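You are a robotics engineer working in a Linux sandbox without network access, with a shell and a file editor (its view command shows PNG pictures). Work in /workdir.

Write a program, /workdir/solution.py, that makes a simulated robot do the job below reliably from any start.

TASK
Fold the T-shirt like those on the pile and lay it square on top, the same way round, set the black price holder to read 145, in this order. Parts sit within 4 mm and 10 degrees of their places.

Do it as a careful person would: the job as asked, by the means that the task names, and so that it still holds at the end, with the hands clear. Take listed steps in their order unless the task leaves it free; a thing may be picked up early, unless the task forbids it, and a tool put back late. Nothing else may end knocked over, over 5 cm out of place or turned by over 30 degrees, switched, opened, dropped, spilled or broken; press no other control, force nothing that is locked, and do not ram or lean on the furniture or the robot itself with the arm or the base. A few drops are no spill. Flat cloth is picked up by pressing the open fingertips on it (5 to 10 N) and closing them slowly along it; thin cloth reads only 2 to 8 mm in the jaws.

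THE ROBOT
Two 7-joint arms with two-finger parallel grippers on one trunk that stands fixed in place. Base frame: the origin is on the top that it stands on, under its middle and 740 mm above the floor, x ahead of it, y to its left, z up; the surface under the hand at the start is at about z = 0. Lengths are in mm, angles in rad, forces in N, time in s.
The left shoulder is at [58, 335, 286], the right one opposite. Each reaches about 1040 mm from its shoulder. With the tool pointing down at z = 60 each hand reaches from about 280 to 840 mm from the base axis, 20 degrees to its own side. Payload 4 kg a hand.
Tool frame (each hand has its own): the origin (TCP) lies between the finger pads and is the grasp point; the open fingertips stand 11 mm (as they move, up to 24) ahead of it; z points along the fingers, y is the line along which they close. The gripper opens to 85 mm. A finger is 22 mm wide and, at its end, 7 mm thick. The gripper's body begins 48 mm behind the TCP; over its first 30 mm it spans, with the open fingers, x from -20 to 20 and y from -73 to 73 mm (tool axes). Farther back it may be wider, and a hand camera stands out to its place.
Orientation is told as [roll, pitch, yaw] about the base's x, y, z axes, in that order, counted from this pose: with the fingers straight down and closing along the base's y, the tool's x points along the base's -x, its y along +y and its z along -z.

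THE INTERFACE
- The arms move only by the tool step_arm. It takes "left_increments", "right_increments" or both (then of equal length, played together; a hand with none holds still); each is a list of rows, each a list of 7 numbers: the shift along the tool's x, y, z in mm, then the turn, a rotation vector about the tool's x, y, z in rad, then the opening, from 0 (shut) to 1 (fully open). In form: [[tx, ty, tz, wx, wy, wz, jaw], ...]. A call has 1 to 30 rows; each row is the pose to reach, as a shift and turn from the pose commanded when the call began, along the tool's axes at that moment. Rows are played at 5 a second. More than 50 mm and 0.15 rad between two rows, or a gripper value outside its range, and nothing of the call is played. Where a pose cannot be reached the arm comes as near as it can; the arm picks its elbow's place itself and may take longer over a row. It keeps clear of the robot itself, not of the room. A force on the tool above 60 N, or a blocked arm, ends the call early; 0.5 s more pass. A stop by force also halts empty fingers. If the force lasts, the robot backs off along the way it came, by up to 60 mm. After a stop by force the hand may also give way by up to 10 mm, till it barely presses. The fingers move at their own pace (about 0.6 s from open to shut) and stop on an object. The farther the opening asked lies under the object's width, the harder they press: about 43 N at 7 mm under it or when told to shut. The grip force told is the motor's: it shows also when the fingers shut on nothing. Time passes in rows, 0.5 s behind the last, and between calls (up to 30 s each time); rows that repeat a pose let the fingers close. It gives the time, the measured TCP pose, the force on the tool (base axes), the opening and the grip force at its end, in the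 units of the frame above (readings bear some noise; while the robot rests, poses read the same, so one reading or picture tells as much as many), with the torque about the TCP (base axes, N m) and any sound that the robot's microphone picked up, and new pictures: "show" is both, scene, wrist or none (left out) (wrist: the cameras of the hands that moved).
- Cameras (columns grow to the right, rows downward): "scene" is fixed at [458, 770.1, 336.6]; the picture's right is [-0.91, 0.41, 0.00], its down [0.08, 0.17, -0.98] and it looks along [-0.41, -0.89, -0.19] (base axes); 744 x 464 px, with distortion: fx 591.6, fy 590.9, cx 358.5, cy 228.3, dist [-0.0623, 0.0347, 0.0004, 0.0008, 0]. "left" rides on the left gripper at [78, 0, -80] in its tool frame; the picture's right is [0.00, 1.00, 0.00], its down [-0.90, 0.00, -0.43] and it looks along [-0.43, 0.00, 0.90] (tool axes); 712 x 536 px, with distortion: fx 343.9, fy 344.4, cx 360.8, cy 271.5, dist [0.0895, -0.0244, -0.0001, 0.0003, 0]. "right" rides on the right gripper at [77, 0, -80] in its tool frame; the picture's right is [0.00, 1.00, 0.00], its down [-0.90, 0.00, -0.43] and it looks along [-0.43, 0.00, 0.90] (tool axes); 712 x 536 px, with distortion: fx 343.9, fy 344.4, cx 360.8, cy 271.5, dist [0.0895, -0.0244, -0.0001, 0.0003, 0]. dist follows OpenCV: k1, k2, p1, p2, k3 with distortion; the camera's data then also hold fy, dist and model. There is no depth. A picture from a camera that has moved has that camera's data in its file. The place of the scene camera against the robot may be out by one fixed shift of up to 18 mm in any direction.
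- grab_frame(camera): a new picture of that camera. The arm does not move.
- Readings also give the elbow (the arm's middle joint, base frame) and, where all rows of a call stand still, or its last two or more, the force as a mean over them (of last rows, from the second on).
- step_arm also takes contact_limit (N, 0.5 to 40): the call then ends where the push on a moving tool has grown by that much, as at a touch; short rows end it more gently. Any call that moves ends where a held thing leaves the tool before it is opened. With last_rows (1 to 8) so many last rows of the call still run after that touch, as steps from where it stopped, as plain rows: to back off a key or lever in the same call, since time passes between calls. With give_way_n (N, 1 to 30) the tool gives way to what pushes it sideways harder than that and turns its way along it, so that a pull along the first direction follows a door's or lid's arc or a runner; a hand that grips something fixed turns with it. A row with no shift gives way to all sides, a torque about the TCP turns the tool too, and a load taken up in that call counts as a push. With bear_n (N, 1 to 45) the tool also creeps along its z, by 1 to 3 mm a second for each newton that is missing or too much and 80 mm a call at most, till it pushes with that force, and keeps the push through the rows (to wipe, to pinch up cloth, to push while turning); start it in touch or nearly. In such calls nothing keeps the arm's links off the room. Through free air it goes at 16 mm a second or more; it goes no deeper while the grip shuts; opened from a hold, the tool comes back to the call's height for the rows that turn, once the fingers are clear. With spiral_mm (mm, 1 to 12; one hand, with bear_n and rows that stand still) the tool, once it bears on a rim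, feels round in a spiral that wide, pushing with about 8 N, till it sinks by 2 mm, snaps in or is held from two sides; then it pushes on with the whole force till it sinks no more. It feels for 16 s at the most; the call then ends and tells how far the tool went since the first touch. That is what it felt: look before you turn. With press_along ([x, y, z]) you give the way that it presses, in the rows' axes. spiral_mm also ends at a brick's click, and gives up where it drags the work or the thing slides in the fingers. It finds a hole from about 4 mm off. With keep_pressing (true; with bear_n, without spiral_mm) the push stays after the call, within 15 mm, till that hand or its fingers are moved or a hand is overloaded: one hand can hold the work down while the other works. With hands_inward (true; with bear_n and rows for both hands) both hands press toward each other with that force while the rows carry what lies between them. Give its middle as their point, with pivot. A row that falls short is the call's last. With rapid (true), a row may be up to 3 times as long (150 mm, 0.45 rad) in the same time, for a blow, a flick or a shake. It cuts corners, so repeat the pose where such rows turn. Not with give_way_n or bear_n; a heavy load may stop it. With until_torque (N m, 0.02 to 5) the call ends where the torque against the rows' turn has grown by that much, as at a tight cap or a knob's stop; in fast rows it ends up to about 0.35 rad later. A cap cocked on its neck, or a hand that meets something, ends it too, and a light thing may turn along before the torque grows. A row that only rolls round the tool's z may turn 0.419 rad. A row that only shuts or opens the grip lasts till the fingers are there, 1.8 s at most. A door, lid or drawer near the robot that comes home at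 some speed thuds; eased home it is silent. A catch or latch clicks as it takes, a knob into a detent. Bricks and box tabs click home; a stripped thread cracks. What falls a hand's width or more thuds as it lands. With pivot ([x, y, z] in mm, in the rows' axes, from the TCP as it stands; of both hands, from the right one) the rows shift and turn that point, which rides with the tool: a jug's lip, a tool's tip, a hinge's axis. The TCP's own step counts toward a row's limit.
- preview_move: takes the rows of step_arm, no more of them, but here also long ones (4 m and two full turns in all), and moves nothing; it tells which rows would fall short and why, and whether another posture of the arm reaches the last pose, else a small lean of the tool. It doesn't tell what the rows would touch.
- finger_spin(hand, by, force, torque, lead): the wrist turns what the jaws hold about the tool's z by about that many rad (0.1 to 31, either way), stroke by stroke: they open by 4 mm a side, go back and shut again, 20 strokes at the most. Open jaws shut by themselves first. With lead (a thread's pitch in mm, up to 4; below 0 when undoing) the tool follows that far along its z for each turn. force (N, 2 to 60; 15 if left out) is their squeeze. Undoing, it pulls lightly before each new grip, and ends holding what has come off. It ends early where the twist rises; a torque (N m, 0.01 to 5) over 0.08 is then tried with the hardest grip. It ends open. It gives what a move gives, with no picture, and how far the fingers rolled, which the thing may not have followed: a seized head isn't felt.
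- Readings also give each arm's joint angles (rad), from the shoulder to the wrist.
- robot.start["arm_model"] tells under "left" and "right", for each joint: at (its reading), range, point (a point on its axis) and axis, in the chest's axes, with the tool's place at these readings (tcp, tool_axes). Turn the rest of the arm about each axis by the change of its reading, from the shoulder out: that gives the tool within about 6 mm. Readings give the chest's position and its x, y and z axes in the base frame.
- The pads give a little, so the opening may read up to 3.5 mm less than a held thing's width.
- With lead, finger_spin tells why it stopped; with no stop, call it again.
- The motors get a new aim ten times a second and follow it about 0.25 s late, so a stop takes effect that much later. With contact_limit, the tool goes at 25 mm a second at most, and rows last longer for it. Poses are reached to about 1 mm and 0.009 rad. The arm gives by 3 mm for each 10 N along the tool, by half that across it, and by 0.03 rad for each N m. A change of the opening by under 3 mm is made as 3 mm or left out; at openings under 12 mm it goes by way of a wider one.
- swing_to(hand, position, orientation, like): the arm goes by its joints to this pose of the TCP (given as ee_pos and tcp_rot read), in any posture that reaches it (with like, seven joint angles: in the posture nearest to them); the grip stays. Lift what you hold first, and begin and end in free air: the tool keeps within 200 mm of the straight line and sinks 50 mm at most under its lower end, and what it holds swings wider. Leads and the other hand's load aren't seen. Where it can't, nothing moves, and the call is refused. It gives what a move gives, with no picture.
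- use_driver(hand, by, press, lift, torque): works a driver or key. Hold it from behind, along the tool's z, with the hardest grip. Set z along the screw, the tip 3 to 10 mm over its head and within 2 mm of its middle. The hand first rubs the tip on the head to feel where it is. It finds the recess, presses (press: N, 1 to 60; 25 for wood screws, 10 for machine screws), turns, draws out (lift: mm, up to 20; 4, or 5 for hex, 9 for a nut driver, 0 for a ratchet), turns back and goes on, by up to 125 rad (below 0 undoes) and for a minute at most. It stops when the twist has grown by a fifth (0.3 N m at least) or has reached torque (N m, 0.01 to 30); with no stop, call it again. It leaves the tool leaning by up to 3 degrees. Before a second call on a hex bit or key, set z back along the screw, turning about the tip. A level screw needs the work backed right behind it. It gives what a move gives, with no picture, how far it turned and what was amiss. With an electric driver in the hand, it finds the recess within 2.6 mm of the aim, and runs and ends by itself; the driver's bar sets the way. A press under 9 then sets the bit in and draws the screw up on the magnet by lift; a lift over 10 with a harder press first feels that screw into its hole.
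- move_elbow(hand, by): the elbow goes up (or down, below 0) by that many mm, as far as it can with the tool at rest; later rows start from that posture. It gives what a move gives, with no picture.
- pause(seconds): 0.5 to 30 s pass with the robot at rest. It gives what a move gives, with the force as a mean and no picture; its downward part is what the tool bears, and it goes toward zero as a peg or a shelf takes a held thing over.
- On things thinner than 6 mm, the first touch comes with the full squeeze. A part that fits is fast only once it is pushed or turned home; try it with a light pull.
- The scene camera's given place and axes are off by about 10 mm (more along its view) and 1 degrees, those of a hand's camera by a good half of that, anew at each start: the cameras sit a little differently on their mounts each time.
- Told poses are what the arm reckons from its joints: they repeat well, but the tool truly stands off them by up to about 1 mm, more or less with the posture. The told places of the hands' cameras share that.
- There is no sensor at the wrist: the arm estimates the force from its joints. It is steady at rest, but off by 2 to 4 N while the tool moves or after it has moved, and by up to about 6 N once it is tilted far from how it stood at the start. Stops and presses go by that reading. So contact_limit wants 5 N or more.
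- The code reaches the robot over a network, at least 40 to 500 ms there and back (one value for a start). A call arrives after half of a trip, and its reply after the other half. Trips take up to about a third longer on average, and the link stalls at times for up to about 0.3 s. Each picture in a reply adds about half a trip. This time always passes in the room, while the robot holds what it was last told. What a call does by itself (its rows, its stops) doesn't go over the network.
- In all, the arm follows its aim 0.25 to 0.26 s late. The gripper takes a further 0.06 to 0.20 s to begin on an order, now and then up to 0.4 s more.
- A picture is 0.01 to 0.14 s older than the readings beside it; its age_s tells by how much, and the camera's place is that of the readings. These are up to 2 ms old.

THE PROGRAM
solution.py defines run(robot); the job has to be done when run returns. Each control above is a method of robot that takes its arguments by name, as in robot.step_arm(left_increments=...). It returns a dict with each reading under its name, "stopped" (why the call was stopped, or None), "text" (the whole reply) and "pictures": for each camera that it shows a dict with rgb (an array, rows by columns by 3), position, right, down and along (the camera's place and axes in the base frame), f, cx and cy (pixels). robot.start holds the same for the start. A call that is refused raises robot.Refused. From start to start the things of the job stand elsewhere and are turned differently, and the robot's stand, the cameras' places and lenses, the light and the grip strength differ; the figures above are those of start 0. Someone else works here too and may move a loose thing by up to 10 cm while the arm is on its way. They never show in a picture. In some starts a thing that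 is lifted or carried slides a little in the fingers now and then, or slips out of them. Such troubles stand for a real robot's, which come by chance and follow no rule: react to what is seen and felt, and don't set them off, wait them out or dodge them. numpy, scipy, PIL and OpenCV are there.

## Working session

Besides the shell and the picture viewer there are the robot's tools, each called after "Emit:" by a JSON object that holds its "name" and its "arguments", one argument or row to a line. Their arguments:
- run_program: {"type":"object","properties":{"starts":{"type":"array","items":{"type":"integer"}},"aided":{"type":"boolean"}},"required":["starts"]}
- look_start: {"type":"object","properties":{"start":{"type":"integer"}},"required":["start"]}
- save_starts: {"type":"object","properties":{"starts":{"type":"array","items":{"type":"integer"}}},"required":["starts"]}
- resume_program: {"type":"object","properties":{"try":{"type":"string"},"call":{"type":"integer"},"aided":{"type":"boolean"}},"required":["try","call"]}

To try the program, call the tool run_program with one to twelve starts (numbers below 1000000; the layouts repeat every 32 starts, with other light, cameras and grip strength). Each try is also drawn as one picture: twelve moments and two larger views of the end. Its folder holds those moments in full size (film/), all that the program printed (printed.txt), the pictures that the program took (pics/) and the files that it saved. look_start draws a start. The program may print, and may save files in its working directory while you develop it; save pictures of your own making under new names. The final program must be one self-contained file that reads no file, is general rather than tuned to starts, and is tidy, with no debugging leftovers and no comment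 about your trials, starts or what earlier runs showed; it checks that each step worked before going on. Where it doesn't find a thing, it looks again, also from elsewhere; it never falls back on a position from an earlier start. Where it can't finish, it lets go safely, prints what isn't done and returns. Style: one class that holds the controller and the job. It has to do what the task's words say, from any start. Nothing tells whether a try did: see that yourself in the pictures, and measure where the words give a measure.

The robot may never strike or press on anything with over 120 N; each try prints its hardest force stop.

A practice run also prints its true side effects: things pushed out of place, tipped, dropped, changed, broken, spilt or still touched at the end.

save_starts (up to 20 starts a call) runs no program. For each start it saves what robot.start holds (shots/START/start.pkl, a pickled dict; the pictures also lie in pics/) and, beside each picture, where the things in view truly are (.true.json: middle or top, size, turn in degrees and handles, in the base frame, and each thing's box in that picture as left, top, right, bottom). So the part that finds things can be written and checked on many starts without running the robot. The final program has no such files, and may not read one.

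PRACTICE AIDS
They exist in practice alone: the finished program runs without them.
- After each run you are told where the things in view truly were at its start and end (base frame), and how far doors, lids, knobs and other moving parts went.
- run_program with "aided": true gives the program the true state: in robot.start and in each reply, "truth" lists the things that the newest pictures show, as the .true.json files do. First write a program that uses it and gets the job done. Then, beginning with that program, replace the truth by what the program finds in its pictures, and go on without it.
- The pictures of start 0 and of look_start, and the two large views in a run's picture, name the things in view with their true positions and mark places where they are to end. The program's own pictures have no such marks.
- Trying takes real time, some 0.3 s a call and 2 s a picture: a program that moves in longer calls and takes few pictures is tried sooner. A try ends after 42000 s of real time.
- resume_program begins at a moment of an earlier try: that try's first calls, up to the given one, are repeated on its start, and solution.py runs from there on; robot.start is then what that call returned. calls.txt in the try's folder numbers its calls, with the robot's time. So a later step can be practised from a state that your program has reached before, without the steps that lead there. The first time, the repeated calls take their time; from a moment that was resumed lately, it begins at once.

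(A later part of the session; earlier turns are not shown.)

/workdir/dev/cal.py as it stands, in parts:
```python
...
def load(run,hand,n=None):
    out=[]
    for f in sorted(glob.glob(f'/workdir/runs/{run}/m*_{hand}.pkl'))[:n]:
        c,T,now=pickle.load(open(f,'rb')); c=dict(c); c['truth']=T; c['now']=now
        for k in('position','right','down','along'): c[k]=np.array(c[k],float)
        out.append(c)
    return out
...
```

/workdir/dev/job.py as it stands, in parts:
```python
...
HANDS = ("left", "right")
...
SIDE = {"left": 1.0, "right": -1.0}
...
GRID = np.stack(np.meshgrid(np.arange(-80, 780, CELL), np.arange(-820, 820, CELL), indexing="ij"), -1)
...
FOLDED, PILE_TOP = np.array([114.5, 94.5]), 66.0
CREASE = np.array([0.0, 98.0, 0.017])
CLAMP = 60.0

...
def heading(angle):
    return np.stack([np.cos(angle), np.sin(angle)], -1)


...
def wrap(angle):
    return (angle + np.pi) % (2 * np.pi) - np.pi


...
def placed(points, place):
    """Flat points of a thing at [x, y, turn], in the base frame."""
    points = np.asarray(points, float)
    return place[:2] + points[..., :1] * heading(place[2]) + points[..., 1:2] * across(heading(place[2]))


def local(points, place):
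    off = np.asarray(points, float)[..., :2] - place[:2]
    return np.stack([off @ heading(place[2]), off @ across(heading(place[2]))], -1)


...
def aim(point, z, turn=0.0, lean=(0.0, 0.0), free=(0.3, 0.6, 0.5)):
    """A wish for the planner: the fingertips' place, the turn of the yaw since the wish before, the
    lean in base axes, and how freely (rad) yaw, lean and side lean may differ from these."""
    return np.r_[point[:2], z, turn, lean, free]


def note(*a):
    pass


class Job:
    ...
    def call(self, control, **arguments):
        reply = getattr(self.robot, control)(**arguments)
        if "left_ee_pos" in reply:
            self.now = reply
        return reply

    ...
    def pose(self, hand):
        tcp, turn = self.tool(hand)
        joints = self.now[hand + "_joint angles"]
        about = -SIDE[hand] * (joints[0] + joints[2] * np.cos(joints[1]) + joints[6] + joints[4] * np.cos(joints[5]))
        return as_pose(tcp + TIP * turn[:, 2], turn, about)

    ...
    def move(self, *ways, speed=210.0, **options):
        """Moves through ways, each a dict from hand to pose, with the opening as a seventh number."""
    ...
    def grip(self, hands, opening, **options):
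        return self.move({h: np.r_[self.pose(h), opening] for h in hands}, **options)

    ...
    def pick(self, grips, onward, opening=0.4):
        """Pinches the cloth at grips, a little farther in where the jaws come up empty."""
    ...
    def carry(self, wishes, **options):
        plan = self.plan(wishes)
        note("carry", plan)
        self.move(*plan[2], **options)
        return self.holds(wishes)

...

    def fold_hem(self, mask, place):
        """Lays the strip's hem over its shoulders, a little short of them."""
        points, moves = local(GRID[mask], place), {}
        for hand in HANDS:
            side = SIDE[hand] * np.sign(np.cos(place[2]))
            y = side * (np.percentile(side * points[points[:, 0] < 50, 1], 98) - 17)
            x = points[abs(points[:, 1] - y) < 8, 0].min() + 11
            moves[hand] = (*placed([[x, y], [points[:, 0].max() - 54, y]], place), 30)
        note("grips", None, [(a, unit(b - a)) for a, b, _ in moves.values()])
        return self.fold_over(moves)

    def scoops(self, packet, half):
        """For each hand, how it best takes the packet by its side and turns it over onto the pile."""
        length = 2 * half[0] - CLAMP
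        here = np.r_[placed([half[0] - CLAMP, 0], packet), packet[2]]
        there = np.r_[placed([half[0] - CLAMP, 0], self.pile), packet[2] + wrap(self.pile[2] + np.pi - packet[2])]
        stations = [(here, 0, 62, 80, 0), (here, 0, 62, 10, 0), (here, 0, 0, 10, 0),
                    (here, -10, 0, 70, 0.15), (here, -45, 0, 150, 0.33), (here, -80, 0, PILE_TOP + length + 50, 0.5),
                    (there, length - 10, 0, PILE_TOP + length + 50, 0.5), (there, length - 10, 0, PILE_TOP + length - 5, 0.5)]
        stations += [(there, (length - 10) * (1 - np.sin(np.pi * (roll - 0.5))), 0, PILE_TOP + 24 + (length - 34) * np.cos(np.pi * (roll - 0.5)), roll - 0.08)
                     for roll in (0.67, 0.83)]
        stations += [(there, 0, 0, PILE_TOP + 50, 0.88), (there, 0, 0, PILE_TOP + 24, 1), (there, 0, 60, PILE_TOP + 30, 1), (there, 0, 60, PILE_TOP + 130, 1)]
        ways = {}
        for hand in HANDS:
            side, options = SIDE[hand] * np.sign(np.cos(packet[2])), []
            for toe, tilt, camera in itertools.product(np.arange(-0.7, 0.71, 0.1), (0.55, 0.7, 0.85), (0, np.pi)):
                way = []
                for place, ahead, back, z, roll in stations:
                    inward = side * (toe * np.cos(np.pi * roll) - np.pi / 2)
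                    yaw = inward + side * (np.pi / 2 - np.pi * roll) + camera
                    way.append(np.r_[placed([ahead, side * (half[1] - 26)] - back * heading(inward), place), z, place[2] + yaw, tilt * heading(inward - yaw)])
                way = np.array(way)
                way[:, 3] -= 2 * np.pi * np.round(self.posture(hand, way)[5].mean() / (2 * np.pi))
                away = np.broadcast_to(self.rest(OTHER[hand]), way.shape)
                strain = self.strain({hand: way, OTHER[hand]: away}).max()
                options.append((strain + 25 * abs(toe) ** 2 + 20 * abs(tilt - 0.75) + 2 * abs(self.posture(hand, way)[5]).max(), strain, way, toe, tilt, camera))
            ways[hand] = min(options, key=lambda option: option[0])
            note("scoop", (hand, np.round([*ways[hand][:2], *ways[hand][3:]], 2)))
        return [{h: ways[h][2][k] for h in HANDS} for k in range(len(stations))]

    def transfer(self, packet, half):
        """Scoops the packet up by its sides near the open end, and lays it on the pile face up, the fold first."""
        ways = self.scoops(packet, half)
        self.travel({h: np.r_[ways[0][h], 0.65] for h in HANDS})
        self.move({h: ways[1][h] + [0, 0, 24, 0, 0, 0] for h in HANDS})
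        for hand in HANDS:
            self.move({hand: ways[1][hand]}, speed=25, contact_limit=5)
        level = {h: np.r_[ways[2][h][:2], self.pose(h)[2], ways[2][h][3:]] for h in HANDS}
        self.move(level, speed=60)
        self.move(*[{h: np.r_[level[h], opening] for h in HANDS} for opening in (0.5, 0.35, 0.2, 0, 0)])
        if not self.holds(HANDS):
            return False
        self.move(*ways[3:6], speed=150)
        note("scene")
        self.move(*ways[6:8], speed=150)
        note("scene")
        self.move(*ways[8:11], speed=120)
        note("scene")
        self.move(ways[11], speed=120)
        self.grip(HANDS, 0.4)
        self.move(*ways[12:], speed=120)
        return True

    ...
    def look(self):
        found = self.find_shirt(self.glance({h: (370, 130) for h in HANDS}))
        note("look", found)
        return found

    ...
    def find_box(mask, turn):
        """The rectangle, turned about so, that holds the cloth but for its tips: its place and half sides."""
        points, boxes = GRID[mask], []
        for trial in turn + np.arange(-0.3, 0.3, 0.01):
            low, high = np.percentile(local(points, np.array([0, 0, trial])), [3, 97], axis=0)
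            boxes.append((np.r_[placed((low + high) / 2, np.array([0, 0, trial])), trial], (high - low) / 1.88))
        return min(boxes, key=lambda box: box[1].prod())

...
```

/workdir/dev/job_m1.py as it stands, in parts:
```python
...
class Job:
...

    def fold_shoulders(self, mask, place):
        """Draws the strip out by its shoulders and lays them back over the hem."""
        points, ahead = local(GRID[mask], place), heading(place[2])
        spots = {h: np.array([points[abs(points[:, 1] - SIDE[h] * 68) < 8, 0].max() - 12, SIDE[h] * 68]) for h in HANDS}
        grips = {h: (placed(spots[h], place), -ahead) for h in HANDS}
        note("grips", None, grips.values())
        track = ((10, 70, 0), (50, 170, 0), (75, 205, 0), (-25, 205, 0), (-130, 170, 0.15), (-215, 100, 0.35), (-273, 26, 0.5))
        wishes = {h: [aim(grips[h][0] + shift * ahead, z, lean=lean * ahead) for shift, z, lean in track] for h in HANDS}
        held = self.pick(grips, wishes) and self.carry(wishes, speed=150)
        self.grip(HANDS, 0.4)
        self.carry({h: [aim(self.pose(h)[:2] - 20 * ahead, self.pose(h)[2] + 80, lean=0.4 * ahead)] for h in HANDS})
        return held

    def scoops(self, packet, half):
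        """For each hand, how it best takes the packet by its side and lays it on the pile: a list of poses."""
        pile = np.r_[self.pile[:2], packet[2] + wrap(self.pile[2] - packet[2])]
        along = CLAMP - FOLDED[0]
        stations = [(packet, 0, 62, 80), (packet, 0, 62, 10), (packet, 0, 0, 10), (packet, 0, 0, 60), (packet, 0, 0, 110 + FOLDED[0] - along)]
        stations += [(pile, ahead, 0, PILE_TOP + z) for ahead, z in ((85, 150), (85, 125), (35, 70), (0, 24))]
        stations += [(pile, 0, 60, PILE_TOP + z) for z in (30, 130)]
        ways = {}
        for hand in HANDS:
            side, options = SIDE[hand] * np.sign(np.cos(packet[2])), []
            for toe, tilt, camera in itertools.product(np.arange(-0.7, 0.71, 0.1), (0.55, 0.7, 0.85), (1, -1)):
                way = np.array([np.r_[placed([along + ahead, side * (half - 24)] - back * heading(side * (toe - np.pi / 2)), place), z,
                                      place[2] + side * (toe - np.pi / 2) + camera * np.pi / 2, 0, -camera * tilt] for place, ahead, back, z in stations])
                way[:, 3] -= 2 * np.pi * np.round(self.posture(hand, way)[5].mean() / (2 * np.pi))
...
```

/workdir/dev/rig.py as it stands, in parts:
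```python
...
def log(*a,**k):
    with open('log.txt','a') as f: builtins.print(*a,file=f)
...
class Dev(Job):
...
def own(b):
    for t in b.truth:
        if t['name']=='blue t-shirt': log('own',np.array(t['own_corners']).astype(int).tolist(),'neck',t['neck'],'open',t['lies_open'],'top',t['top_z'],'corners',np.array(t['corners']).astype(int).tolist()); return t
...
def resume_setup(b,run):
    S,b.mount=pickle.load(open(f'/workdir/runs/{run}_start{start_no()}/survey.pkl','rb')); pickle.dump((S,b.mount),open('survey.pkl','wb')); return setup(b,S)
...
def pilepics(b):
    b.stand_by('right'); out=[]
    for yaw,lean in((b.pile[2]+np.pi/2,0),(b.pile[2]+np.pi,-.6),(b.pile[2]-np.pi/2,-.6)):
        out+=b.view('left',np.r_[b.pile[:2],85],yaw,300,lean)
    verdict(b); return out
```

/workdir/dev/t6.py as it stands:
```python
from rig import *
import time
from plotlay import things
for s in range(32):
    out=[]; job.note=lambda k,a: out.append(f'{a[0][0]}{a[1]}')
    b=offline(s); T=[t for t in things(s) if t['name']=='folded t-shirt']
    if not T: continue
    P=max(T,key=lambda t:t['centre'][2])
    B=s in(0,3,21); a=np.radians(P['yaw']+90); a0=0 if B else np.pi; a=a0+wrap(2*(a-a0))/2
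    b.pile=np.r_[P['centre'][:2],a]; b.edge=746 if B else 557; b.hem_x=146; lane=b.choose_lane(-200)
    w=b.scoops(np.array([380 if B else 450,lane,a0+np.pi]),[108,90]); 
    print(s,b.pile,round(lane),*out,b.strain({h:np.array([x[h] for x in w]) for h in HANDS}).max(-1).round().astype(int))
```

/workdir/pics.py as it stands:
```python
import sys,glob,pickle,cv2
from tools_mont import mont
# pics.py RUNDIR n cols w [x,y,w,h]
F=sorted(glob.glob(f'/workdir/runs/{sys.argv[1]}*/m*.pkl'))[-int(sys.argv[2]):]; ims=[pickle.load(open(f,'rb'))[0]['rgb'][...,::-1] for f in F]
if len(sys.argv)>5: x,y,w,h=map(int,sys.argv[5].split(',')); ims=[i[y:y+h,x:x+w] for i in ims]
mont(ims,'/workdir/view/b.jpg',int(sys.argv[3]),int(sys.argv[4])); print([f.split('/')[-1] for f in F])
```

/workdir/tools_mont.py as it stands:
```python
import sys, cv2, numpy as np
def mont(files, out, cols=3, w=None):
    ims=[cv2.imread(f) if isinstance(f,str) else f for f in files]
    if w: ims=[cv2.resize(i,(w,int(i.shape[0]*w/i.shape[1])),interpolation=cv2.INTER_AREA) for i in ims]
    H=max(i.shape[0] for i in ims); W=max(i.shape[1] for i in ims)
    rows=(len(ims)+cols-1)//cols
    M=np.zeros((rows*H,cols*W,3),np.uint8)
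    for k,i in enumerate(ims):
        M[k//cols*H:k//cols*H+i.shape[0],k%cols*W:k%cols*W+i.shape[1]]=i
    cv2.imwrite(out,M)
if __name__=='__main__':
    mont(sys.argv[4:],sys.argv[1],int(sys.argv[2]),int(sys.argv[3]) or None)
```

View /workdir/view/b.jpg

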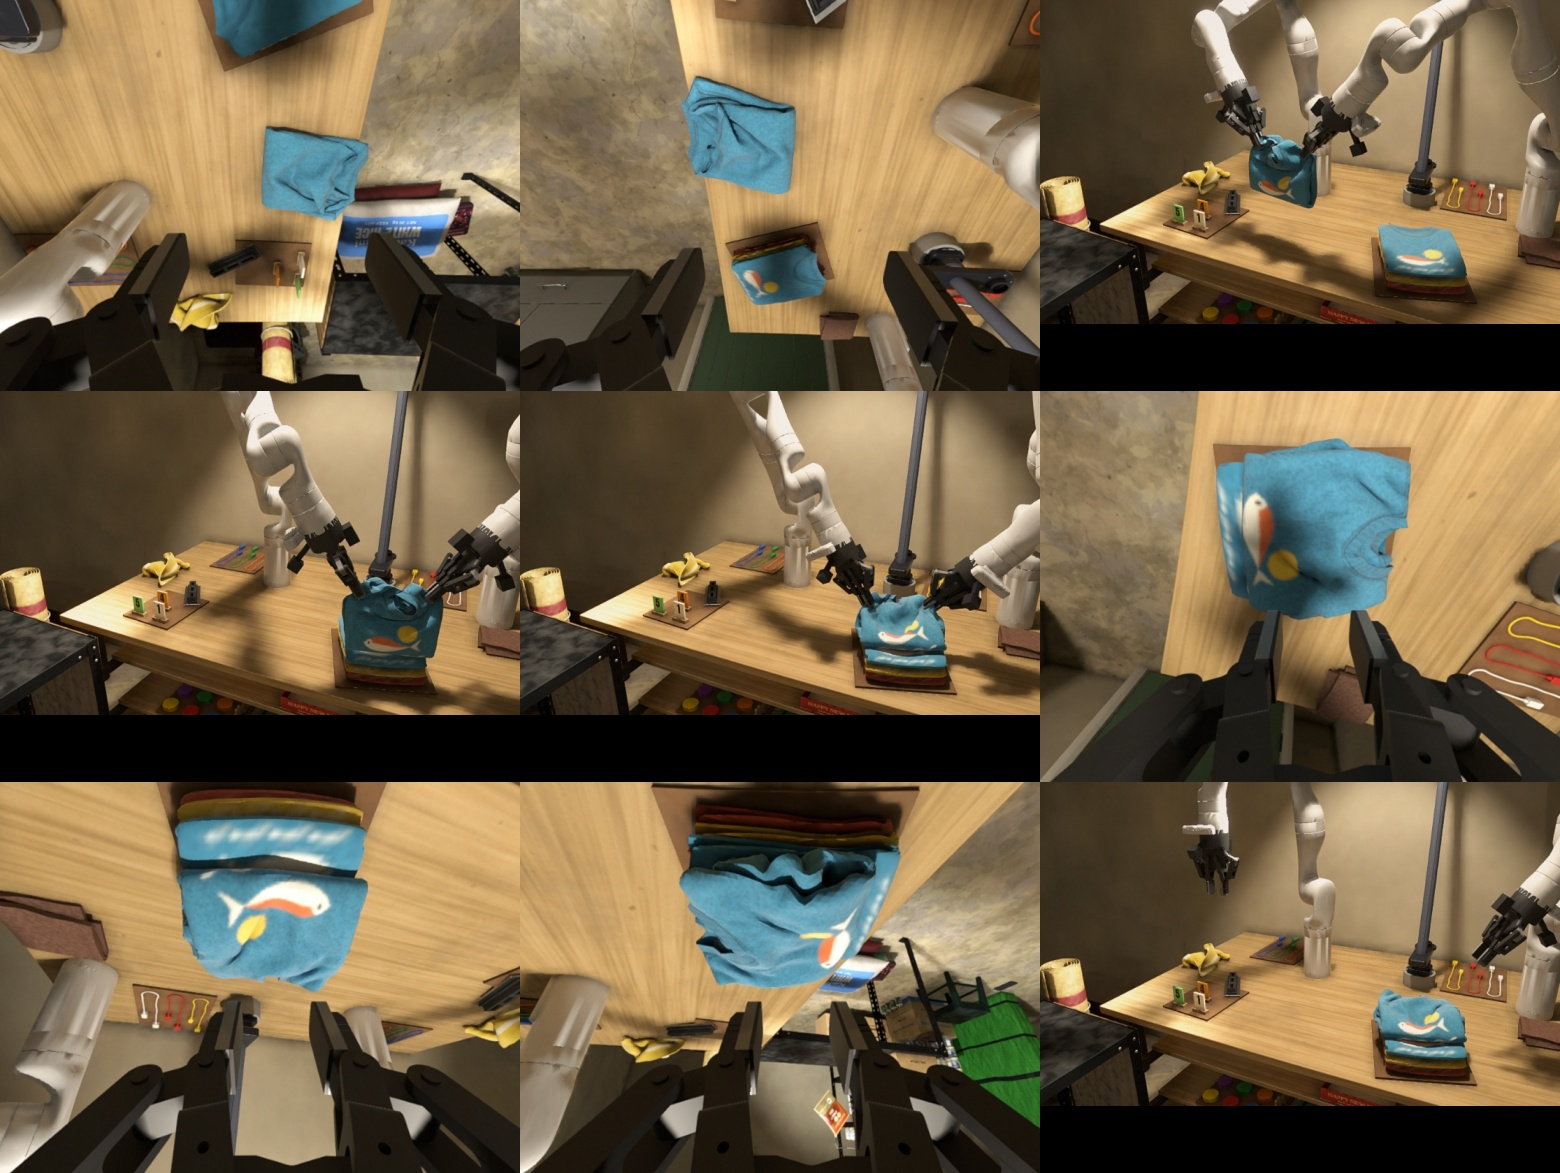

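```bash
cd /workdir
python3 - <<'E'
s=open('dev/job.py').read()
s=s.replace("CLAMP = 60.0","CLAMP = 65.0")
s=s.replace("points[:, 0].max() - 54","points[:, 0].max() - 95")
a=s.index("        here = np.r_[placed([half[0] - CLAMP"); b=s.index("        ways = {}\n        for hand in HANDS:\n            side, options")
s=s[:a]+'''        here = np.r_[placed([CLAMP - half[0], 0], packet), packet[2]]
        there = np.r_[placed([CLAMP - half[0], 0], self.pile), packet[2] + wrap(self.pile[2] + np.pi - packet[2])]
        hung = PILE_TOP + length
        stations = [(here, 0, -62, 80, 0), (here, 0, -62, 10, 0), (here, 0, 0, 10, 0),
                    (here, 5, 0, 70, 0.15), (here, 25, 0, 150, 0.33), (here, 40, 0, hung + 45, 0.5),
                    (there, 5 - length, 0, hung + 45, 0.5), (there, 20 - length, 0, hung + 8, 0.55),
                    (there, -0.62 * length, 0, hung - 0.16 * length, 0.67), (there, -0.35 * length, 0, hung - 0.38 * length, 0.8),
                    (there, -0.12 * length, 0, PILE_TOP + 52, 0.92), (there, 0, 0, PILE_TOP + 24, 1),
                    (there, 0, -60, PILE_TOP + 30, 1), (there, 0, -60, PILE_TOP + 130, 1)]
'''+s[b:]
s=s.replace("for place, ahead, back, z, roll in stations:","for place, ahead, reach, z, roll in stations:")
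s=s.replace("yaw = inward + side * (np.pi / 2 - np.pi * roll) + camera","yaw = inward + side * np.pi * (0.5 + roll) + camera")
s=s.replace("placed([ahead, side * (half[1] - 26)] - back * heading(inward), place)","placed([ahead, side * (half[1] - (20 if roll else 26))] + reach * heading(inward), place)")
s=s.replace("self.move(*[{h: np.r_[level[h], opening] for h in HANDS} for opening in (0.5, 0.35, 0.2, 0, 0)])","self.grip(HANDS, 0.0)")
open('dev/job.py','w').write(s)
E
cd dev && python3 t6.py | cut -c1-150
```

```text
1 [328.    86.     2.55] -225 l[ 8.17  0.18 -0.3   0.7   0.  ] r[250.72 232.74   0.5    0.55   0.  ] [  0   4   0   0   0   0 233 228  80   0   0   0 
2 [289.    84.     3.53] -215 l[87.99 78.39 -0.    0.55  0.  ] r[ 6.25  0.18 -0.    0.7   0.  ] [ 0  0  0  0  0  0 78 73 52 57 64 64 73  8]
4 [297.    65.     2.91] -235 l[ 6.9   0.18 -0.2   0.7   0.  ] r[14.64  6.4   0.3   0.7   0.  ] [0 4 0 0 0 0 0 6 5 0 0 0 0 0]
5 [375.    84.     2.69] -240 l[14.5   2.29 -0.5   0.7   0.  ] r[99.66 92.34 -0.    0.7   0.  ] [ 0  2  0  0  0  0 92 34 18  0  0  0 33  1]
6 [334.   128.     2.67] -230 l[ 6.8   0.18 -0.2   0.7   0.  ] r[183.46 170.11   0.3    0.55   0.  ] [  0   0   0   0   0   0 170 167  83   0   0   0 
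7 [355.    95.     3.33] -235 l[11.22  1.97 -0.    0.55  0.  ] r[ 6.43  0.18 -0.    0.7   0.  ] [0 0 0 0 0 0 2 0 0 0 0 0 0 0]
8 [358.   62.    2.9] -265 l[13.79  1.54 -0.5   0.7   0.  ] r[6.61 0.18 0.1  0.7  0.  ] [0 2 0 0 0 0 0 0 0 0 0 0 0 0]
9 [383.    67.     3.46] -245 l[30.03 23.82 -0.1   0.7   0.  ] r[ 6.38  0.18 -0.    0.7   0.  ] [ 0 24  0  0  0  0 11 17 22 16  7  0 12  0]
10 [301.   140.     2.95] -190 l[ 6.71  0.18 -0.2   0.7   0.  ] r[10.21  1.71  0.3   0.7   0.  ] [0 0 0 0 0 0 0 2 0 0 0 0 0 0]
11 [378.   68.    3.3] -255 l[15.85  8.89 -0.2   0.7   0.  ] r[6.6  0.18 0.1  0.7  0.  ] [0 9 0 0 0 0 0 0 3 0 0 0 0 0]
12 [313.    69.     2.84] -240 l[ 8.21  0.18 -0.3   0.7   0.  ] r[16.45  8.97  0.2   0.7   0.  ] [0 0 0 0 0 0 8 9 7 0 0 0 2 0]
13 [328.   106.     3.11] -220 l[16.69  5.15 -0.3   0.55  0.  ] r[ 7.55  0.18 -0.2   0.7   0.  ] [0 5 0 0 0 0 0 0 0 0 0 0 0 0]
14 [365.    71.     3.44] -235 l[31.42 21.94 -0.    0.55  0.  ] r[ 6.36  0.18 -0.    0.7   0.  ] [ 0 22  0  0  0  0  4  0  0  0  0  0  0  7]
15 [348.   78.    3.4] -235 l[26.94 17.56 -0.    0.55  0.  ] r[ 6.35  0.18 -0.    0.7   0.  ] [ 0 11  0  0  0  0 18  5  0  0  0  0  0  0]
16 [363.   115.     3.33] -220 l[ 9.18  0.   -0.    0.55  0.  ] r[ 6.51  0.18 -0.    0.7   0.  ] [0 0 0 0 0 0 0 0 0 0 0 0 0 0]
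17 [329.   118.     3.53] -215 l[73.72 64.47 -0.    0.55  0.  ] r[ 6.43  0.18 -0.    0.7   0.  ] [ 0  0  0  0  0  0 64 52 30 31 29 25 29  0]
18 [323.   132.     2.93] -210 l[ 8.08  0.18 -0.3   0.7   0.  ] r[7.48 0.18 0.2  0.7  0.  ] [0 0 0 0 0 0 0 0 0 0 0 0 0 0]
19 [394.    60.     3.28] -265 l[12.41  4.09 -0.3   0.7   0.  ] r[6.61 0.18 0.1  0.7  0.  ] [0 4 0 0 0 0 0 0 0 0 0 0 0 0]
20 [337.    92.     2.67] -250 l[ 8.19  0.18 -0.3   0.7   0.  ] r[167.17 155.22   0.2    0.55   0.  ] [  0   2   0   0   0   0 155 155  81   0   0   0
22 [359.  130.    3.6] -210 l[56.87 47.54 -0.    0.55  0.  ] r[ 6.51  0.18 -0.    0.7   0.  ] [ 0  0  0  0  0  0 48 36 21 20 16 12 19  0]
23 [355.    92.     3.04] -230 l[18.06  0.18  0.7   0.7   3.14] r[ 6.47  0.18 -0.    0.7   0.  ] [0 0 0 0 0 0 0 0 0 0 0 0 0 0]
24 [313.    90.     3.05] -220 l[14.32  2.77 -0.3   0.55  0.  ] r[ 9.63  3.12 -0.1   0.7   0.  ] [0 3 0 0 0 0 0 0 0 0 0 0 3 0]
25 [290.    98.     2.86] -195 l[ 6.79  0.18 -0.2   0.7   0.  ] r[49.38 40.67  0.3   0.85  0.  ] [ 0  2  2  0  0  0 41 38 41 20  0  4  0  0]
26 [374.    99.     3.44] -230 l[12.48  3.12 -0.    0.55  0.  ] r[ 6.46  0.18 -0.    0.7   0.  ] [0 3 0 0 0 0 3 0 0 0 0 0 0 0]
27 [356.    95.     3.32] -235 l[ 9.23  0.   -0.    0.55  0.  ] r[ 7.52  0.18 -0.2   0.7   0.  ] [0 0 0 0 0 0 0 0 0 0 0 0 0 0]
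28 [350.   106.     3.35] -210 l[20.7  11.5  -0.    0.55  0.  ] r[ 6.45  0.18 -0.    0.7   0.  ] [ 0 10  0  0  0  0 11  0  0  0  0  0  0  0]
29 [386.    81.     2.86] -245 l[18.03  0.18  0.7   0.7   3.14] r[6.73 0.18 0.1  0.7  0.  ] [0 0 0 0 0 0 0 0 0 0 0 0 0 0]
30 [316.   106.     3.23] -210 l[24.9  19.29 -0.    0.7   0.  ] r[ 6.41  0.18 -0.    0.7   0.  ] [ 0 19  0  0  0  0 12 15 13  0  0  0  0  0]
31 [355.   133.     2.88] -210 l[12.23  0.18 -0.5   0.7   0.  ] r[12.28  5.61  0.1   0.7   0.  ] [0 6 0 0 0 0 0 2 0 0 0 0 0 2]
```

Emit:
{"name": "resume_program", "arguments": {
  "try": "035_start9",
  "call": 69,
  "aided": true
}}

```text
start 9: the program ran to its end; ended at 256 s after 39 calls; force stops 0; side effects: none; picture: runs/037_start9/film.png
truly, at the start (base frame, mm): blue t-shirt middle [300.0, -197.0, 32.0], its own corners (two of the hem, then the upper outer ends) [[304.0, -276.0, 1.0], [295.0, -204.0, 1.0], [398.0, -148.0, 1.0], [223.0, -252.0, 1.0]], the middle of its top edge [322.0, -113.0, 5.0], 20% lying open; price holder middle [283.0, -529.0, 17.0], turned -147.0 degrees; number tile middle [463.0, -514.0, 35.0], turned 87.0 degrees; number tile middle [401.0, -551.0, 35.0], turned 87.0 degrees; number tile middle [459.0, -594.0, 35.0], turned 87.0 degrees; folded t-shirt middle [383.0, 67.0, 58.0], turned 108.0 degrees; folded t-shirt middle [387.0, 67.0, 37.0], turned 109.0 degrees; number board middle [386.0, -550.0, 8.0], turned 87.0 degrees; folded t-shirt middle [377.0, 68.0, 16.0], turned 107.0 degrees; shirt board middle [382.0, 68.0, 3.0], turned 108.0 degrees
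truly, at the end (base frame, mm): blue t-shirt middle [393.0, 76.0, 83.0], its own corners (two of the hem, then the upper outer ends) [[356.0, -35.0, 70.0], [332.0, 150.0, 58.0], [319.0, 82.0, 76.0], [335.0, 26.0, 69.0]], the middle of its top edge [281.0, 45.0, 70.0], 30% lying open; price holder middle [283.0, -529.0, 17.0], turned -147.0 degrees; number tile middle [463.0, -514.0, 35.0], turned 87.0 degrees; number tile middle [401.0, -551.0, 35.0], turned 87.0 degrees; number tile middle [459.0, -594.0, 35.0], turned 87.0 degrees; folded t-shirt middle [383.0, 67.0, 58.0], turned 108.0 degrees; folded t-shirt middle [387.0, 67.0, 37.0], turned 109.0 degrees; folded t-shirt middle [377.0, 68.0, 16.0], turned 107.0 degrees; shirt board middle [382.0, 68.0, 3.0], turned 108.0 degrees; brown duster middle [194.0, 347.0, 12.0], its own corners [[230.0, 286.0, 3.0], [239.0, 303.0, 5.0], [258.0, 306.0, 3.0], [242.0, 292.0, 20.0]], 30% lying open; number board middle [386.0, -550.0, 8.0], turned 87.0 degrees
```

```bash
cd /workdir; tail -32 runs/037_start9/log.txt | cut -c1-190; python3 pics.py 037 9 3 520; python3 -c "
import pickle
s=pickle.load(open('shots/1/start.pkl','rb')); print(s['arm_model']['left']['range'])"
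```

```text
[13] grab t=None T=134  left
[14] grab t=None T=135  right
own [[491, -319, 42], [496, -246, 23], [465, -282, 17], [504, -268, 24]] neck [571.0, -284.0, 0.0] open 0.29 top 50.0 corners [[537, -386, 11], [570, -198, 6], [349, -167, 8], [345, -341, 11
BOX [ 455.21 -274.1    -0.16] [112.    90.57]
SCOOP ('left', array([15.54,  5.84,  0.1 ,  0.55,  0.  ]))
SCOOP ('right', array([23.76,  8.43,  0.5 ,  0.55,  0.  ]))
[15] step t=200.9 T=139 l[424,-142,80][-0.06,0.0,-0.55]F[1,-1,0]g56.7 r[362,-380,80][-0.66,0.0,0.55]F[0,0,0]g54.2  
[16] swin t=203.7 T=141 l[422,-141,80][-0.06,-0.01,-0.55]F[0,-2,0]g56.7  
[17] step t=204.8 T=142 l[423,-141,34][-0.07,0.01,-0.55]F[0,-2,0]g56.7 r[360,-380,34][-0.66,-0.0,0.54]F[0,2,0]g54.2  
[18] step t=206.7 T=143 l[423,-141,13][-0.06,-0.0,-0.55]F[1,-1,0]g54.2 stopped in row 5 (left hand): the force on the tool changed by as much as was asked; the commanded pose now lies on the
[19] step t=208.5 T=145 r[360,-379,14][-0.66,-0.0,0.54]F[0,0,1]g54.2 stopped in row 5 (right hand): the force on the tool changed by as much as was asked; the commanded pose now lies on the 
[20] step t=210.4 T=156 l[419,-203,14][-0.06,-0.0,-0.55]F[1,-1,1]g54.2 r[399,-329,14][-0.65,0.0,0.56]F[0,1,1]g54.2  
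[21] step t=216.0 T=228 l[418,-203,14][-0.06,0.0,-0.55]F[2,-1,2]g6.5 r[399,-330,14][-0.65,0.0,0.56]F[1,1,2]g6.8  
[22] step t=220.7 T=292 l[460,-204,269][1.41,-0.55,-0.0]F[0,0,0]g5.9 r[438,-343,270][-1.73,-0.55,0.0]F[-1,0,1]g6.5  
[23] grab t=None T=294  scene
[24] step t=224.4 T=343 l[275,103,234][2.05,-0.54,0.09]F[2,-2,-1]g5.9 r[323,-29,233][-1.31,-0.55,-0.09]F[1,0,-1]g6.5  
[25] grab t=None T=345  scene
[26] step t=228.1 T=402 l[389,142,119][3.14,-0.14,0.53]F[0,-2,0]g5.3 r[435,8,118][-2.07,-0.14,-0.53]F[-1,0,2]g6.5  
[27] grab t=None T=404  scene
[28] step t=229.6 T=432 l[406,149,90][3.38,-0.0,0.55]F[1,-2,-1]g4.7 r[453,16,90][-2.3,0.0,-0.55]F[-1,2,1]g6.5  
[29] step t=230.8 T=447 l[406,149,90][3.38,-0.0,0.55]F[1,-2,-2]g34.1 r[453,16,90][-2.3,0.0,-0.55]F[-1,2,0]g34.4  
[30] step t=233.0 T=460 l[393,207,197][3.39,0.01,0.55]F[0,-1,-1]g34.1 r[498,-25,196][-2.3,-0.01,-0.55]F[1,2,1]g34.4  
[31] step t=238.2 T=464 l[393,207,196][3.39,0.01,0.55]F[0,-1,-1]g34.1 r[390,-480,330][-0.0,0.0,-0.0]F[1,3,1]g34.4  
[32] step t=244.8 T=469 l[388,102,248][0.08,0.01,0.16]F[-2,-1,-3]g34.1 r[390,-480,330][-0.0,0.0,-0.0]F[1,3,1]g34.4  
[33] step t=247.8 T=471 l[388,61,269][-1.23,0.0,0.0]F[-1,-2,-2]g34.1 r[390,-480,330][-0.0,0.0,-0.0]F[1,3,1]g34.4  
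[34] grab t=None T=472  left
[35] step t=252.1 T=475 l[487,103,233][0.34,-0.6,0.0]F[-2,-1,1]g34.1 r[390,-480,330][-0.0,0.0,-0.0]F[1,3,1]g34.4  
[36] grab t=None T=476  left
[37] step t=255.4 T=478 l[349,170,234][1.91,-0.61,-0.01]F[3,0,-1]g34.1 r[390,-480,330][-0.0,-0.0,-0.0]F[1,3,1]g34.4  
[38] grab t=None T=479  left
VERDICT corners [[73.0, 125.0], [-98.0, 65.0], [-102.0, -87.0], [75.0, -114.0]] own [[57.0, 89.0], [23.0, -95.0], [56.0, -34.0], [58.0, 24.0]] neck [104.0, -11.0] 70.0 top 123.0 pile [383.0,
[39] grab t=None T=480  scene
['m013_left.pkl', 'm014_right.pkl', 'm023_scene.pkl', 'm025_scene.pkl', 'm027_scene.pkl', 'm034_left.pkl', 'm036_left.pkl', 'm038_left.pkl', 'm039_scene.pkl']
[[-3.05433, 3.05433], [-2.19911, 2.19911], [-3.05433, 3.05433], [0.03491, 2.53073], [-3.05433, 3.05433], [-2.04204, 2.04204], [-3.05433, 3.05433]]
```

View /workdir/view/b.jpg

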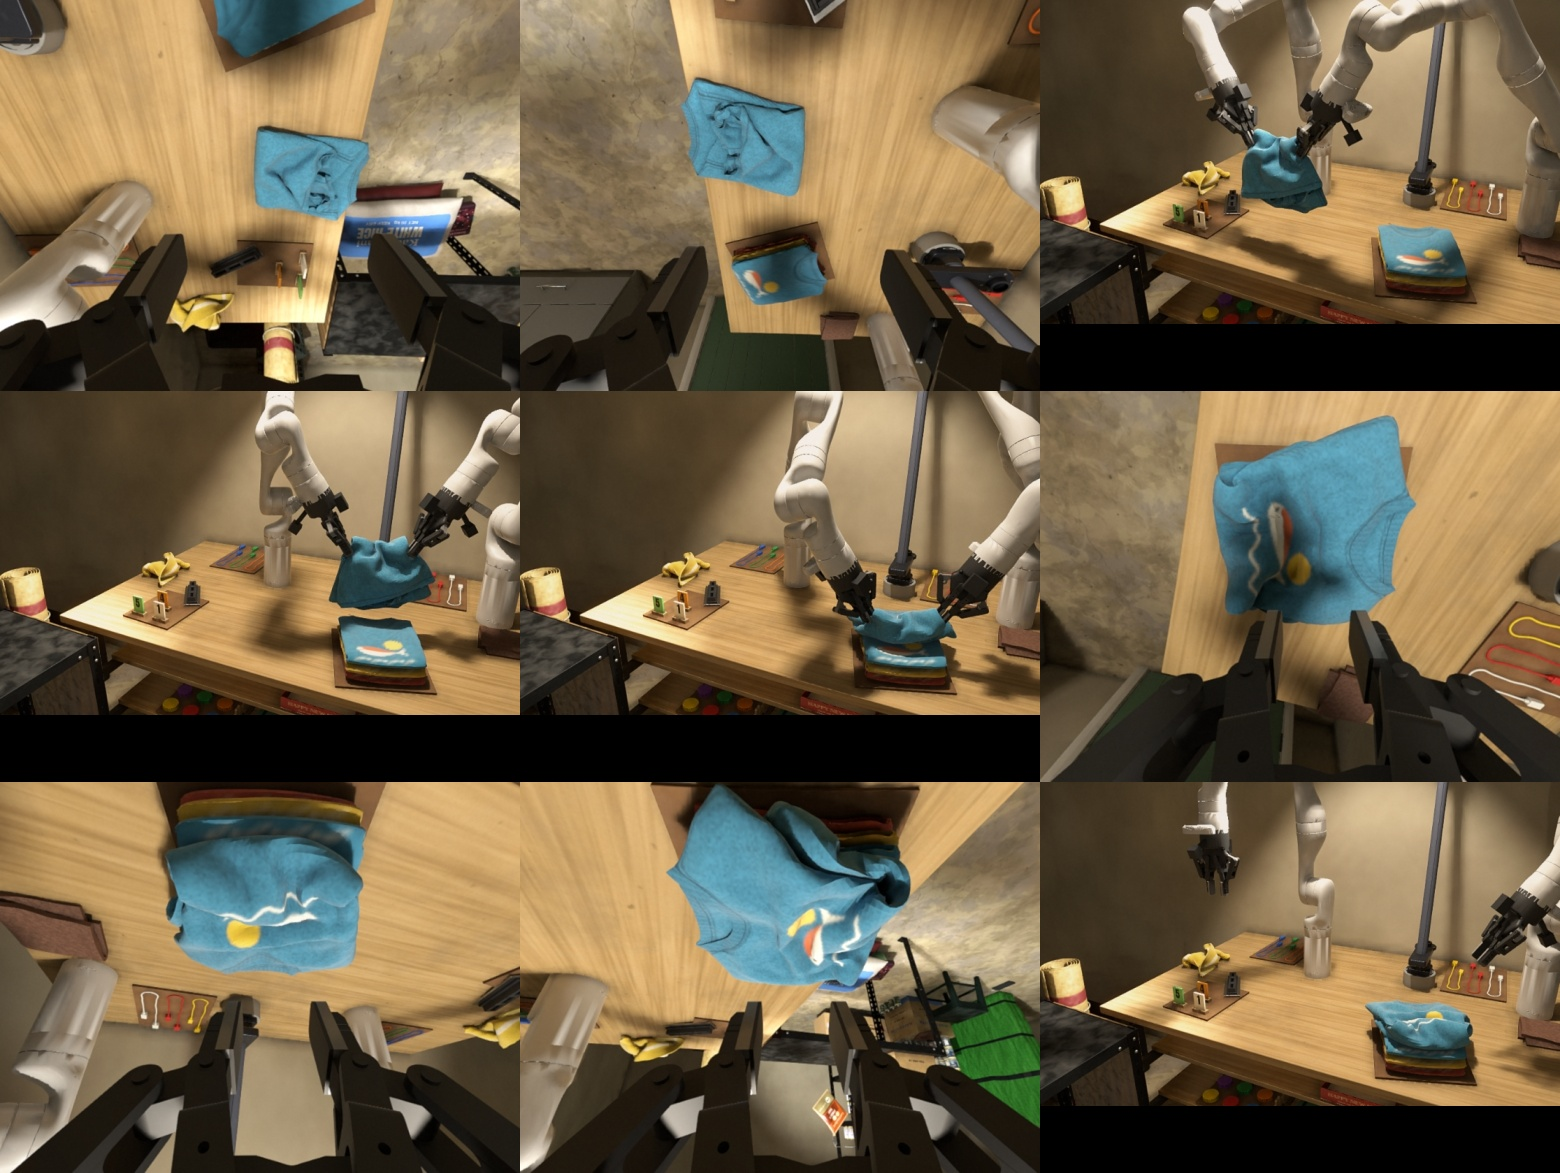

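```bash
cd /workdir
cp dev/job.py dev/job_m7.py; python3 - <<'E'
s=open('dev/job.py').read()
s=s.replace("CLAMP = 65.0","CLAMP = 95.0")
a=s.index("    def fold_hem"); b=s.index("        ways = {}\n        for hand in HANDS:\n            side, options")
s=s[:a]+'''    def fold_shoulders(self, mask, place):
        """Draws the strip out by its shoulders and rolls them back over the hem, so low that the sleeves stay in."""
        points, ahead, grips = local(GRID[mask], place), heading(place[2]), {}
        for hand in HANDS:
            side = SIDE[hand] * np.sign(ahead[0])
            y = side * (np.percentile(side * points[points[:, 0] > points[:, 0].max() - 60, 1], 98) - 15)
            grips[hand] = placed([points[abs(points[:, 1] - y) < 8, 0].max() - 13, y], place), -ahead
        note("grips", None, grips.values())
        track = ((25, 40, 0), (110, 45, 0.3), (95, 80, 0.3), (0, 90, 0.3), (-150, 90, 0.3), (-240, 65, 0.4), (-290, 26, 0.5))
        wishes = {h: [aim(grips[h][0] + shift * ahead, z, lean=lean * ahead) for shift, z, lean in track] for h in HANDS}
        held = self.pick(grips, wishes) and self.carry(wishes, speed=150)
        self.grip(HANDS, 0.4)
        self.carry({h: [aim(self.pose(h)[:2] - 20 * ahead, self.pose(h)[2] + 80, lean=0.4 * ahead)] for h in HANDS})
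        return held

    def scoops(self, packet, half):
        """For each hand, how it best takes the packet by the middle of its side and lays it on the pile."""
        here = np.r_[placed([CLAMP - half[0], 0], packet), packet[2]]
        there = np.r_[placed([CLAMP - half[0], 0], self.pile), packet[2] + wrap(self.pile[2] - packet[2])]
        stations = [(here, 0, -62, 80, 0), (here, 0, -62, 10, 0), (here, 0, 0, 10, 0),
                    (here, 0, 0, 70, 0.1), (here, 10, 0, 150, 0.2), (here, 20, 0, PILE_TOP + 160, 0.2),
                    (there, 80, 0, PILE_TOP + 160, 0.2), (there, 75, 0, PILE_TOP + 125, 0.2),
                    (there, 40, 0, PILE_TOP + 90, 0.25), (there, 8, 0, PILE_TOP + 48, 0.25),
                    (there, 0, 0, PILE_TOP + 28, 0.2), (there, 0, 0, PILE_TOP + 24, 0),
                    (there, 0, -60, PILE_TOP + 30, 0), (there, 0, -60, PILE_TOP + 130, 0)]
'''+s[b:]
s=s.replace("inward = side * (toe * np.cos(np.pi * roll) - np.pi / 2)","inward = side * (toe - np.pi / 2)")
s=s.replace("(20 if roll else 26)","(26 if place is here and z < 81 else 20)")
open('dev/job.py','w').write(s)
t=open('dev/t6.py').read().replace("380 if B else 450,lane,a0+np.pi","560 if B else 340,lane,a0"); open('dev/t6.py','w').write(t)
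E
cat > dev/exp.py <<'E'
from rig import *
def run(robot):
    b=Dev(robot); resume_setup(b,'033'); b.film=1; b.lane=-233
    m,_=b.look(); p,half=b.find_box(m,0); log('STRIP',p,half)
    b.fold_shoulders(m,p); m,_=b.look(); own(b)
    q,half=b.find_box(m,p[2]+np.pi); log('BOX',q,half)
    b.transfer(q,half); pilepics(b); b.call('grab_frame',camera='scene')
E
cd dev && python3 t6.py | cut -c1-150 | awk 'NR%3==2'
```

```text
2 [289.    84.     3.53] -215 l[16.48  0.    0.6   0.55  3.14] r[ 4.5   0.18 -0.    0.7   3.14] [0 0 0 0 0 0 0 0 0 0 0 0 0 0]
6 [334.   128.     2.67] -230 l[ 7.6   0.   -0.1   0.55  3.14] r[8.81 0.18 0.4  0.7  3.14] [0 0 0 0 0 0 0 0 0 0 0 0 0 0]
9 [383.    67.     3.46] -245 l[13.36  0.    0.5   0.55  3.14] r[4.82 0.18 0.1  0.7  3.14] [0 0 0 0 0 0 0 0 0 0 0 0 0 0]
12 [313.    69.     2.84] -240 l[14.88  1.15  0.6   0.7   3.14] r[8.82 0.18 0.4  0.7  3.14] [0 1 0 0 0 0 0 0 0 0 0 0 0 0]
15 [348.   78.    3.4] -235 l[11.12  0.18  0.5   0.7   3.14] r[ 4.53  0.18 -0.    0.7   3.14] [0 0 0 0 0 0 0 0 0 0 0 0 0 0]
18 [323.   132.     2.93] -210 l[ 7.92  0.56 -0.2   0.7   0.  ] r[5.08 0.18 0.1  0.7  3.14] [0 1 0 0 0 0 0 0 0 0 0 0 0 0]
22 [359.  130.    3.6] -210 l[9.05 0.18 0.4  0.7  3.14] r[ 4.49  0.18 -0.    0.7   3.14] [0 0 0 0 0 0 0 0 0 0 0 0 0 0]
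25 [290.    98.     2.86] -195 l[11.75  0.68  0.5   0.7   3.14] r[8.83 0.18 0.4  0.7  3.14] [0 0 1 0 0 0 0 0 0 0 0 0 0 0]
28 [350.   106.     3.35] -210 l[11.13  0.18  0.5   0.7   3.14] r[ 4.49  0.18 -0.    0.7   3.14] [0 0 0 0 0 0 0 0 0 0 0 0 0 0]
31 [355.   133.     2.88] -210 l[ 6.55  0.18 -0.1   0.7   0.  ] r[6.83 0.18 0.3  0.7  3.14] [0 0 0 0 0 0 0 0 0 0 0 0 0 0]
```

Emit:
{"name": "resume_program", "arguments": {
  "try": "035_start9",
  "call": 69,
  "aided": true
}}

```text
start 9: the program ran to its end; ended at 237 s after 37 calls; force stops 0; side effects: none; picture: runs/038_start9/film.png
truly, at the start (base frame, mm): blue t-shirt middle [300.0, -197.0, 32.0], its own corners (two of the hem, then the upper outer ends) [[304.0, -276.0, 1.0], [295.0, -204.0, 1.0], [398.0, -148.0, 1.0], [223.0, -252.0, 1.0]], the middle of its top edge [322.0, -113.0, 5.0], 20% lying open; price holder middle [283.0, -529.0, 17.0], turned -147.0 degrees; number tile middle [463.0, -514.0, 35.0], turned 87.0 degrees; number tile middle [401.0, -551.0, 35.0], turned 87.0 degrees; number tile middle [459.0, -594.0, 35.0], turned 87.0 degrees; folded t-shirt middle [383.0, 67.0, 58.0], turned 108.0 degrees; folded t-shirt middle [387.0, 67.0, 37.0], turned 109.0 degrees; number board middle [386.0, -550.0, 8.0], turned 87.0 degrees; folded t-shirt middle [377.0, 68.0, 16.0], turned 107.0 degrees; shirt board middle [382.0, 68.0, 3.0], turned 108.0 degrees
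truly, at the end (base frame, mm): blue t-shirt middle [390.0, 72.0, 89.0], its own corners (two of the hem, then the upper outer ends) [[333.0, -17.0, 73.0], [285.0, 108.0, 74.0], [393.0, 50.0, 85.0], [437.0, 58.0, 83.0]], the middle of its top edge [292.0, 52.0, 70.0], 23% lying open; price holder middle [283.0, -529.0, 17.0], turned -147.0 degrees; number tile middle [463.0, -514.0, 35.0], turned 87.0 degrees; number tile middle [401.0, -551.0, 35.0], turned 87.0 degrees; number tile middle [459.0, -594.0, 35.0], turned 87.0 degrees; folded t-shirt middle [383.0, 67.0, 58.0], turned 108.0 degrees; folded t-shirt middle [387.0, 67.0, 37.0], turned 109.0 degrees; folded t-shirt middle [377.0, 68.0, 16.0], turned 107.0 degrees; shirt board middle [382.0, 68.0, 3.0], turned 108.0 degrees; brown duster middle [194.0, 347.0, 12.0], its own corners [[230.0, 286.0, 3.0], [239.0, 303.0, 5.0], [258.0, 306.0, 3.0], [242.0, 292.0, 20.0]], 30% lying open; number board middle [386.0, -550.0, 8.0], turned 87.0 degrees
```

```bash
cd /workdir; grep -E "^(own|BOX|VERD|SCOOP|STRIP)" runs/038_start9/log.txt | cut -c1-220; grep -E "g[0-9]\.[0-9]" runs/038_start9/log.txt | cut -c1-150; python3 pics.py 038 9 3 520
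```

```text
STRIP [ 359.7  -258.68   -0.14] [209.64  87.05]
own [[251, -257, 12], [248, -188, 18], [359, -261, 10], [409, -270, 13]] neck [253.0, -238.0, 17.0] open 0.28 top 49.0 corners [[437, -338, 33], [444, -165, 6], [249, -135, 13], [231, -315, 3]]
BOX [ 342.   -239.96    3.04] [101.19  93.55]
SCOOP ('left', array([15.75,  2.18,  0.6 ,  0.7 ,  3.14]))
SCOOP ('right', array([14.06,  0.44,  0.5 ,  0.55,  3.14]))
VERDICT corners [[84.0, 76.0], [-79.0, 77.0], [-82.0, -86.0], [77.0, -99.0]] own [[74.0, 64.0], [81.0, -69.0], [-4.0, 19.0], [-49.0, 25.0]] neck [91.0, -14.0] 70.0 top 129.0 pile [383.0, 67.0, 58.0] 108.0
[7] step t=178.8 T=79 l[561,-215,4][1.4,-0.1,-0.04]F[-1,1,7]g3.1 r[545,-359,4][-1.73,0.0,-0.0]F[-2,0,9]g0.9  
[8] step t=184.5 T=146 l[272,-171,22][1.06,0.06,-0.25]F[0,-1,-1]g2.8 r[256,-318,23][-1.84,0.21,-0.09]F[2,2,3]g0.3  
[20] step t=207.0 T=230 l[355,-173,18][-0.71,0.0,-0.7]F[-2,-1,1]g5.6 r[342,-308,14][0.4,-0.0,0.55]F[1,1,-1]g3.1  
[21] step t=210.2 T=267 l[336,-167,226][-1.32,0.4,-0.57]F[0,-2,2]g5.6 r[320,-312,225][1.03,0.33,0.44]F[2,1,0]g3.1  
[23] step t=213.3 T=304 l[295,114,190][-0.89,0.41,-0.57]F[0,-2,0]g5.6 r[345,-26,190][1.47,0.33,0.45]F[0,0,2]g3.1  
[25] step t=215.8 T=339 l[367,138,94][-0.89,0.41,-0.56]F[0,-1,2]g5.6 r[416,-1,94][1.47,0.32,0.44]F[0,1,1]g3.1  
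[27] step t=218.2 T=411 l[367,137,90][-0.25,0.0,-0.7]F[2,-3,2]g5.6 r[416,-1,90][0.84,-0.0,0.55]F[-1,0,1]g3.1  
['m012_left.pkl', 'm013_right.pkl', 'm022_scene.pkl', 'm024_scene.pkl', 'm026_scene.pkl', 'm032_left.pkl', 'm034_left.pkl', 'm036_left.pkl', 'm037_scene.pkl']
```

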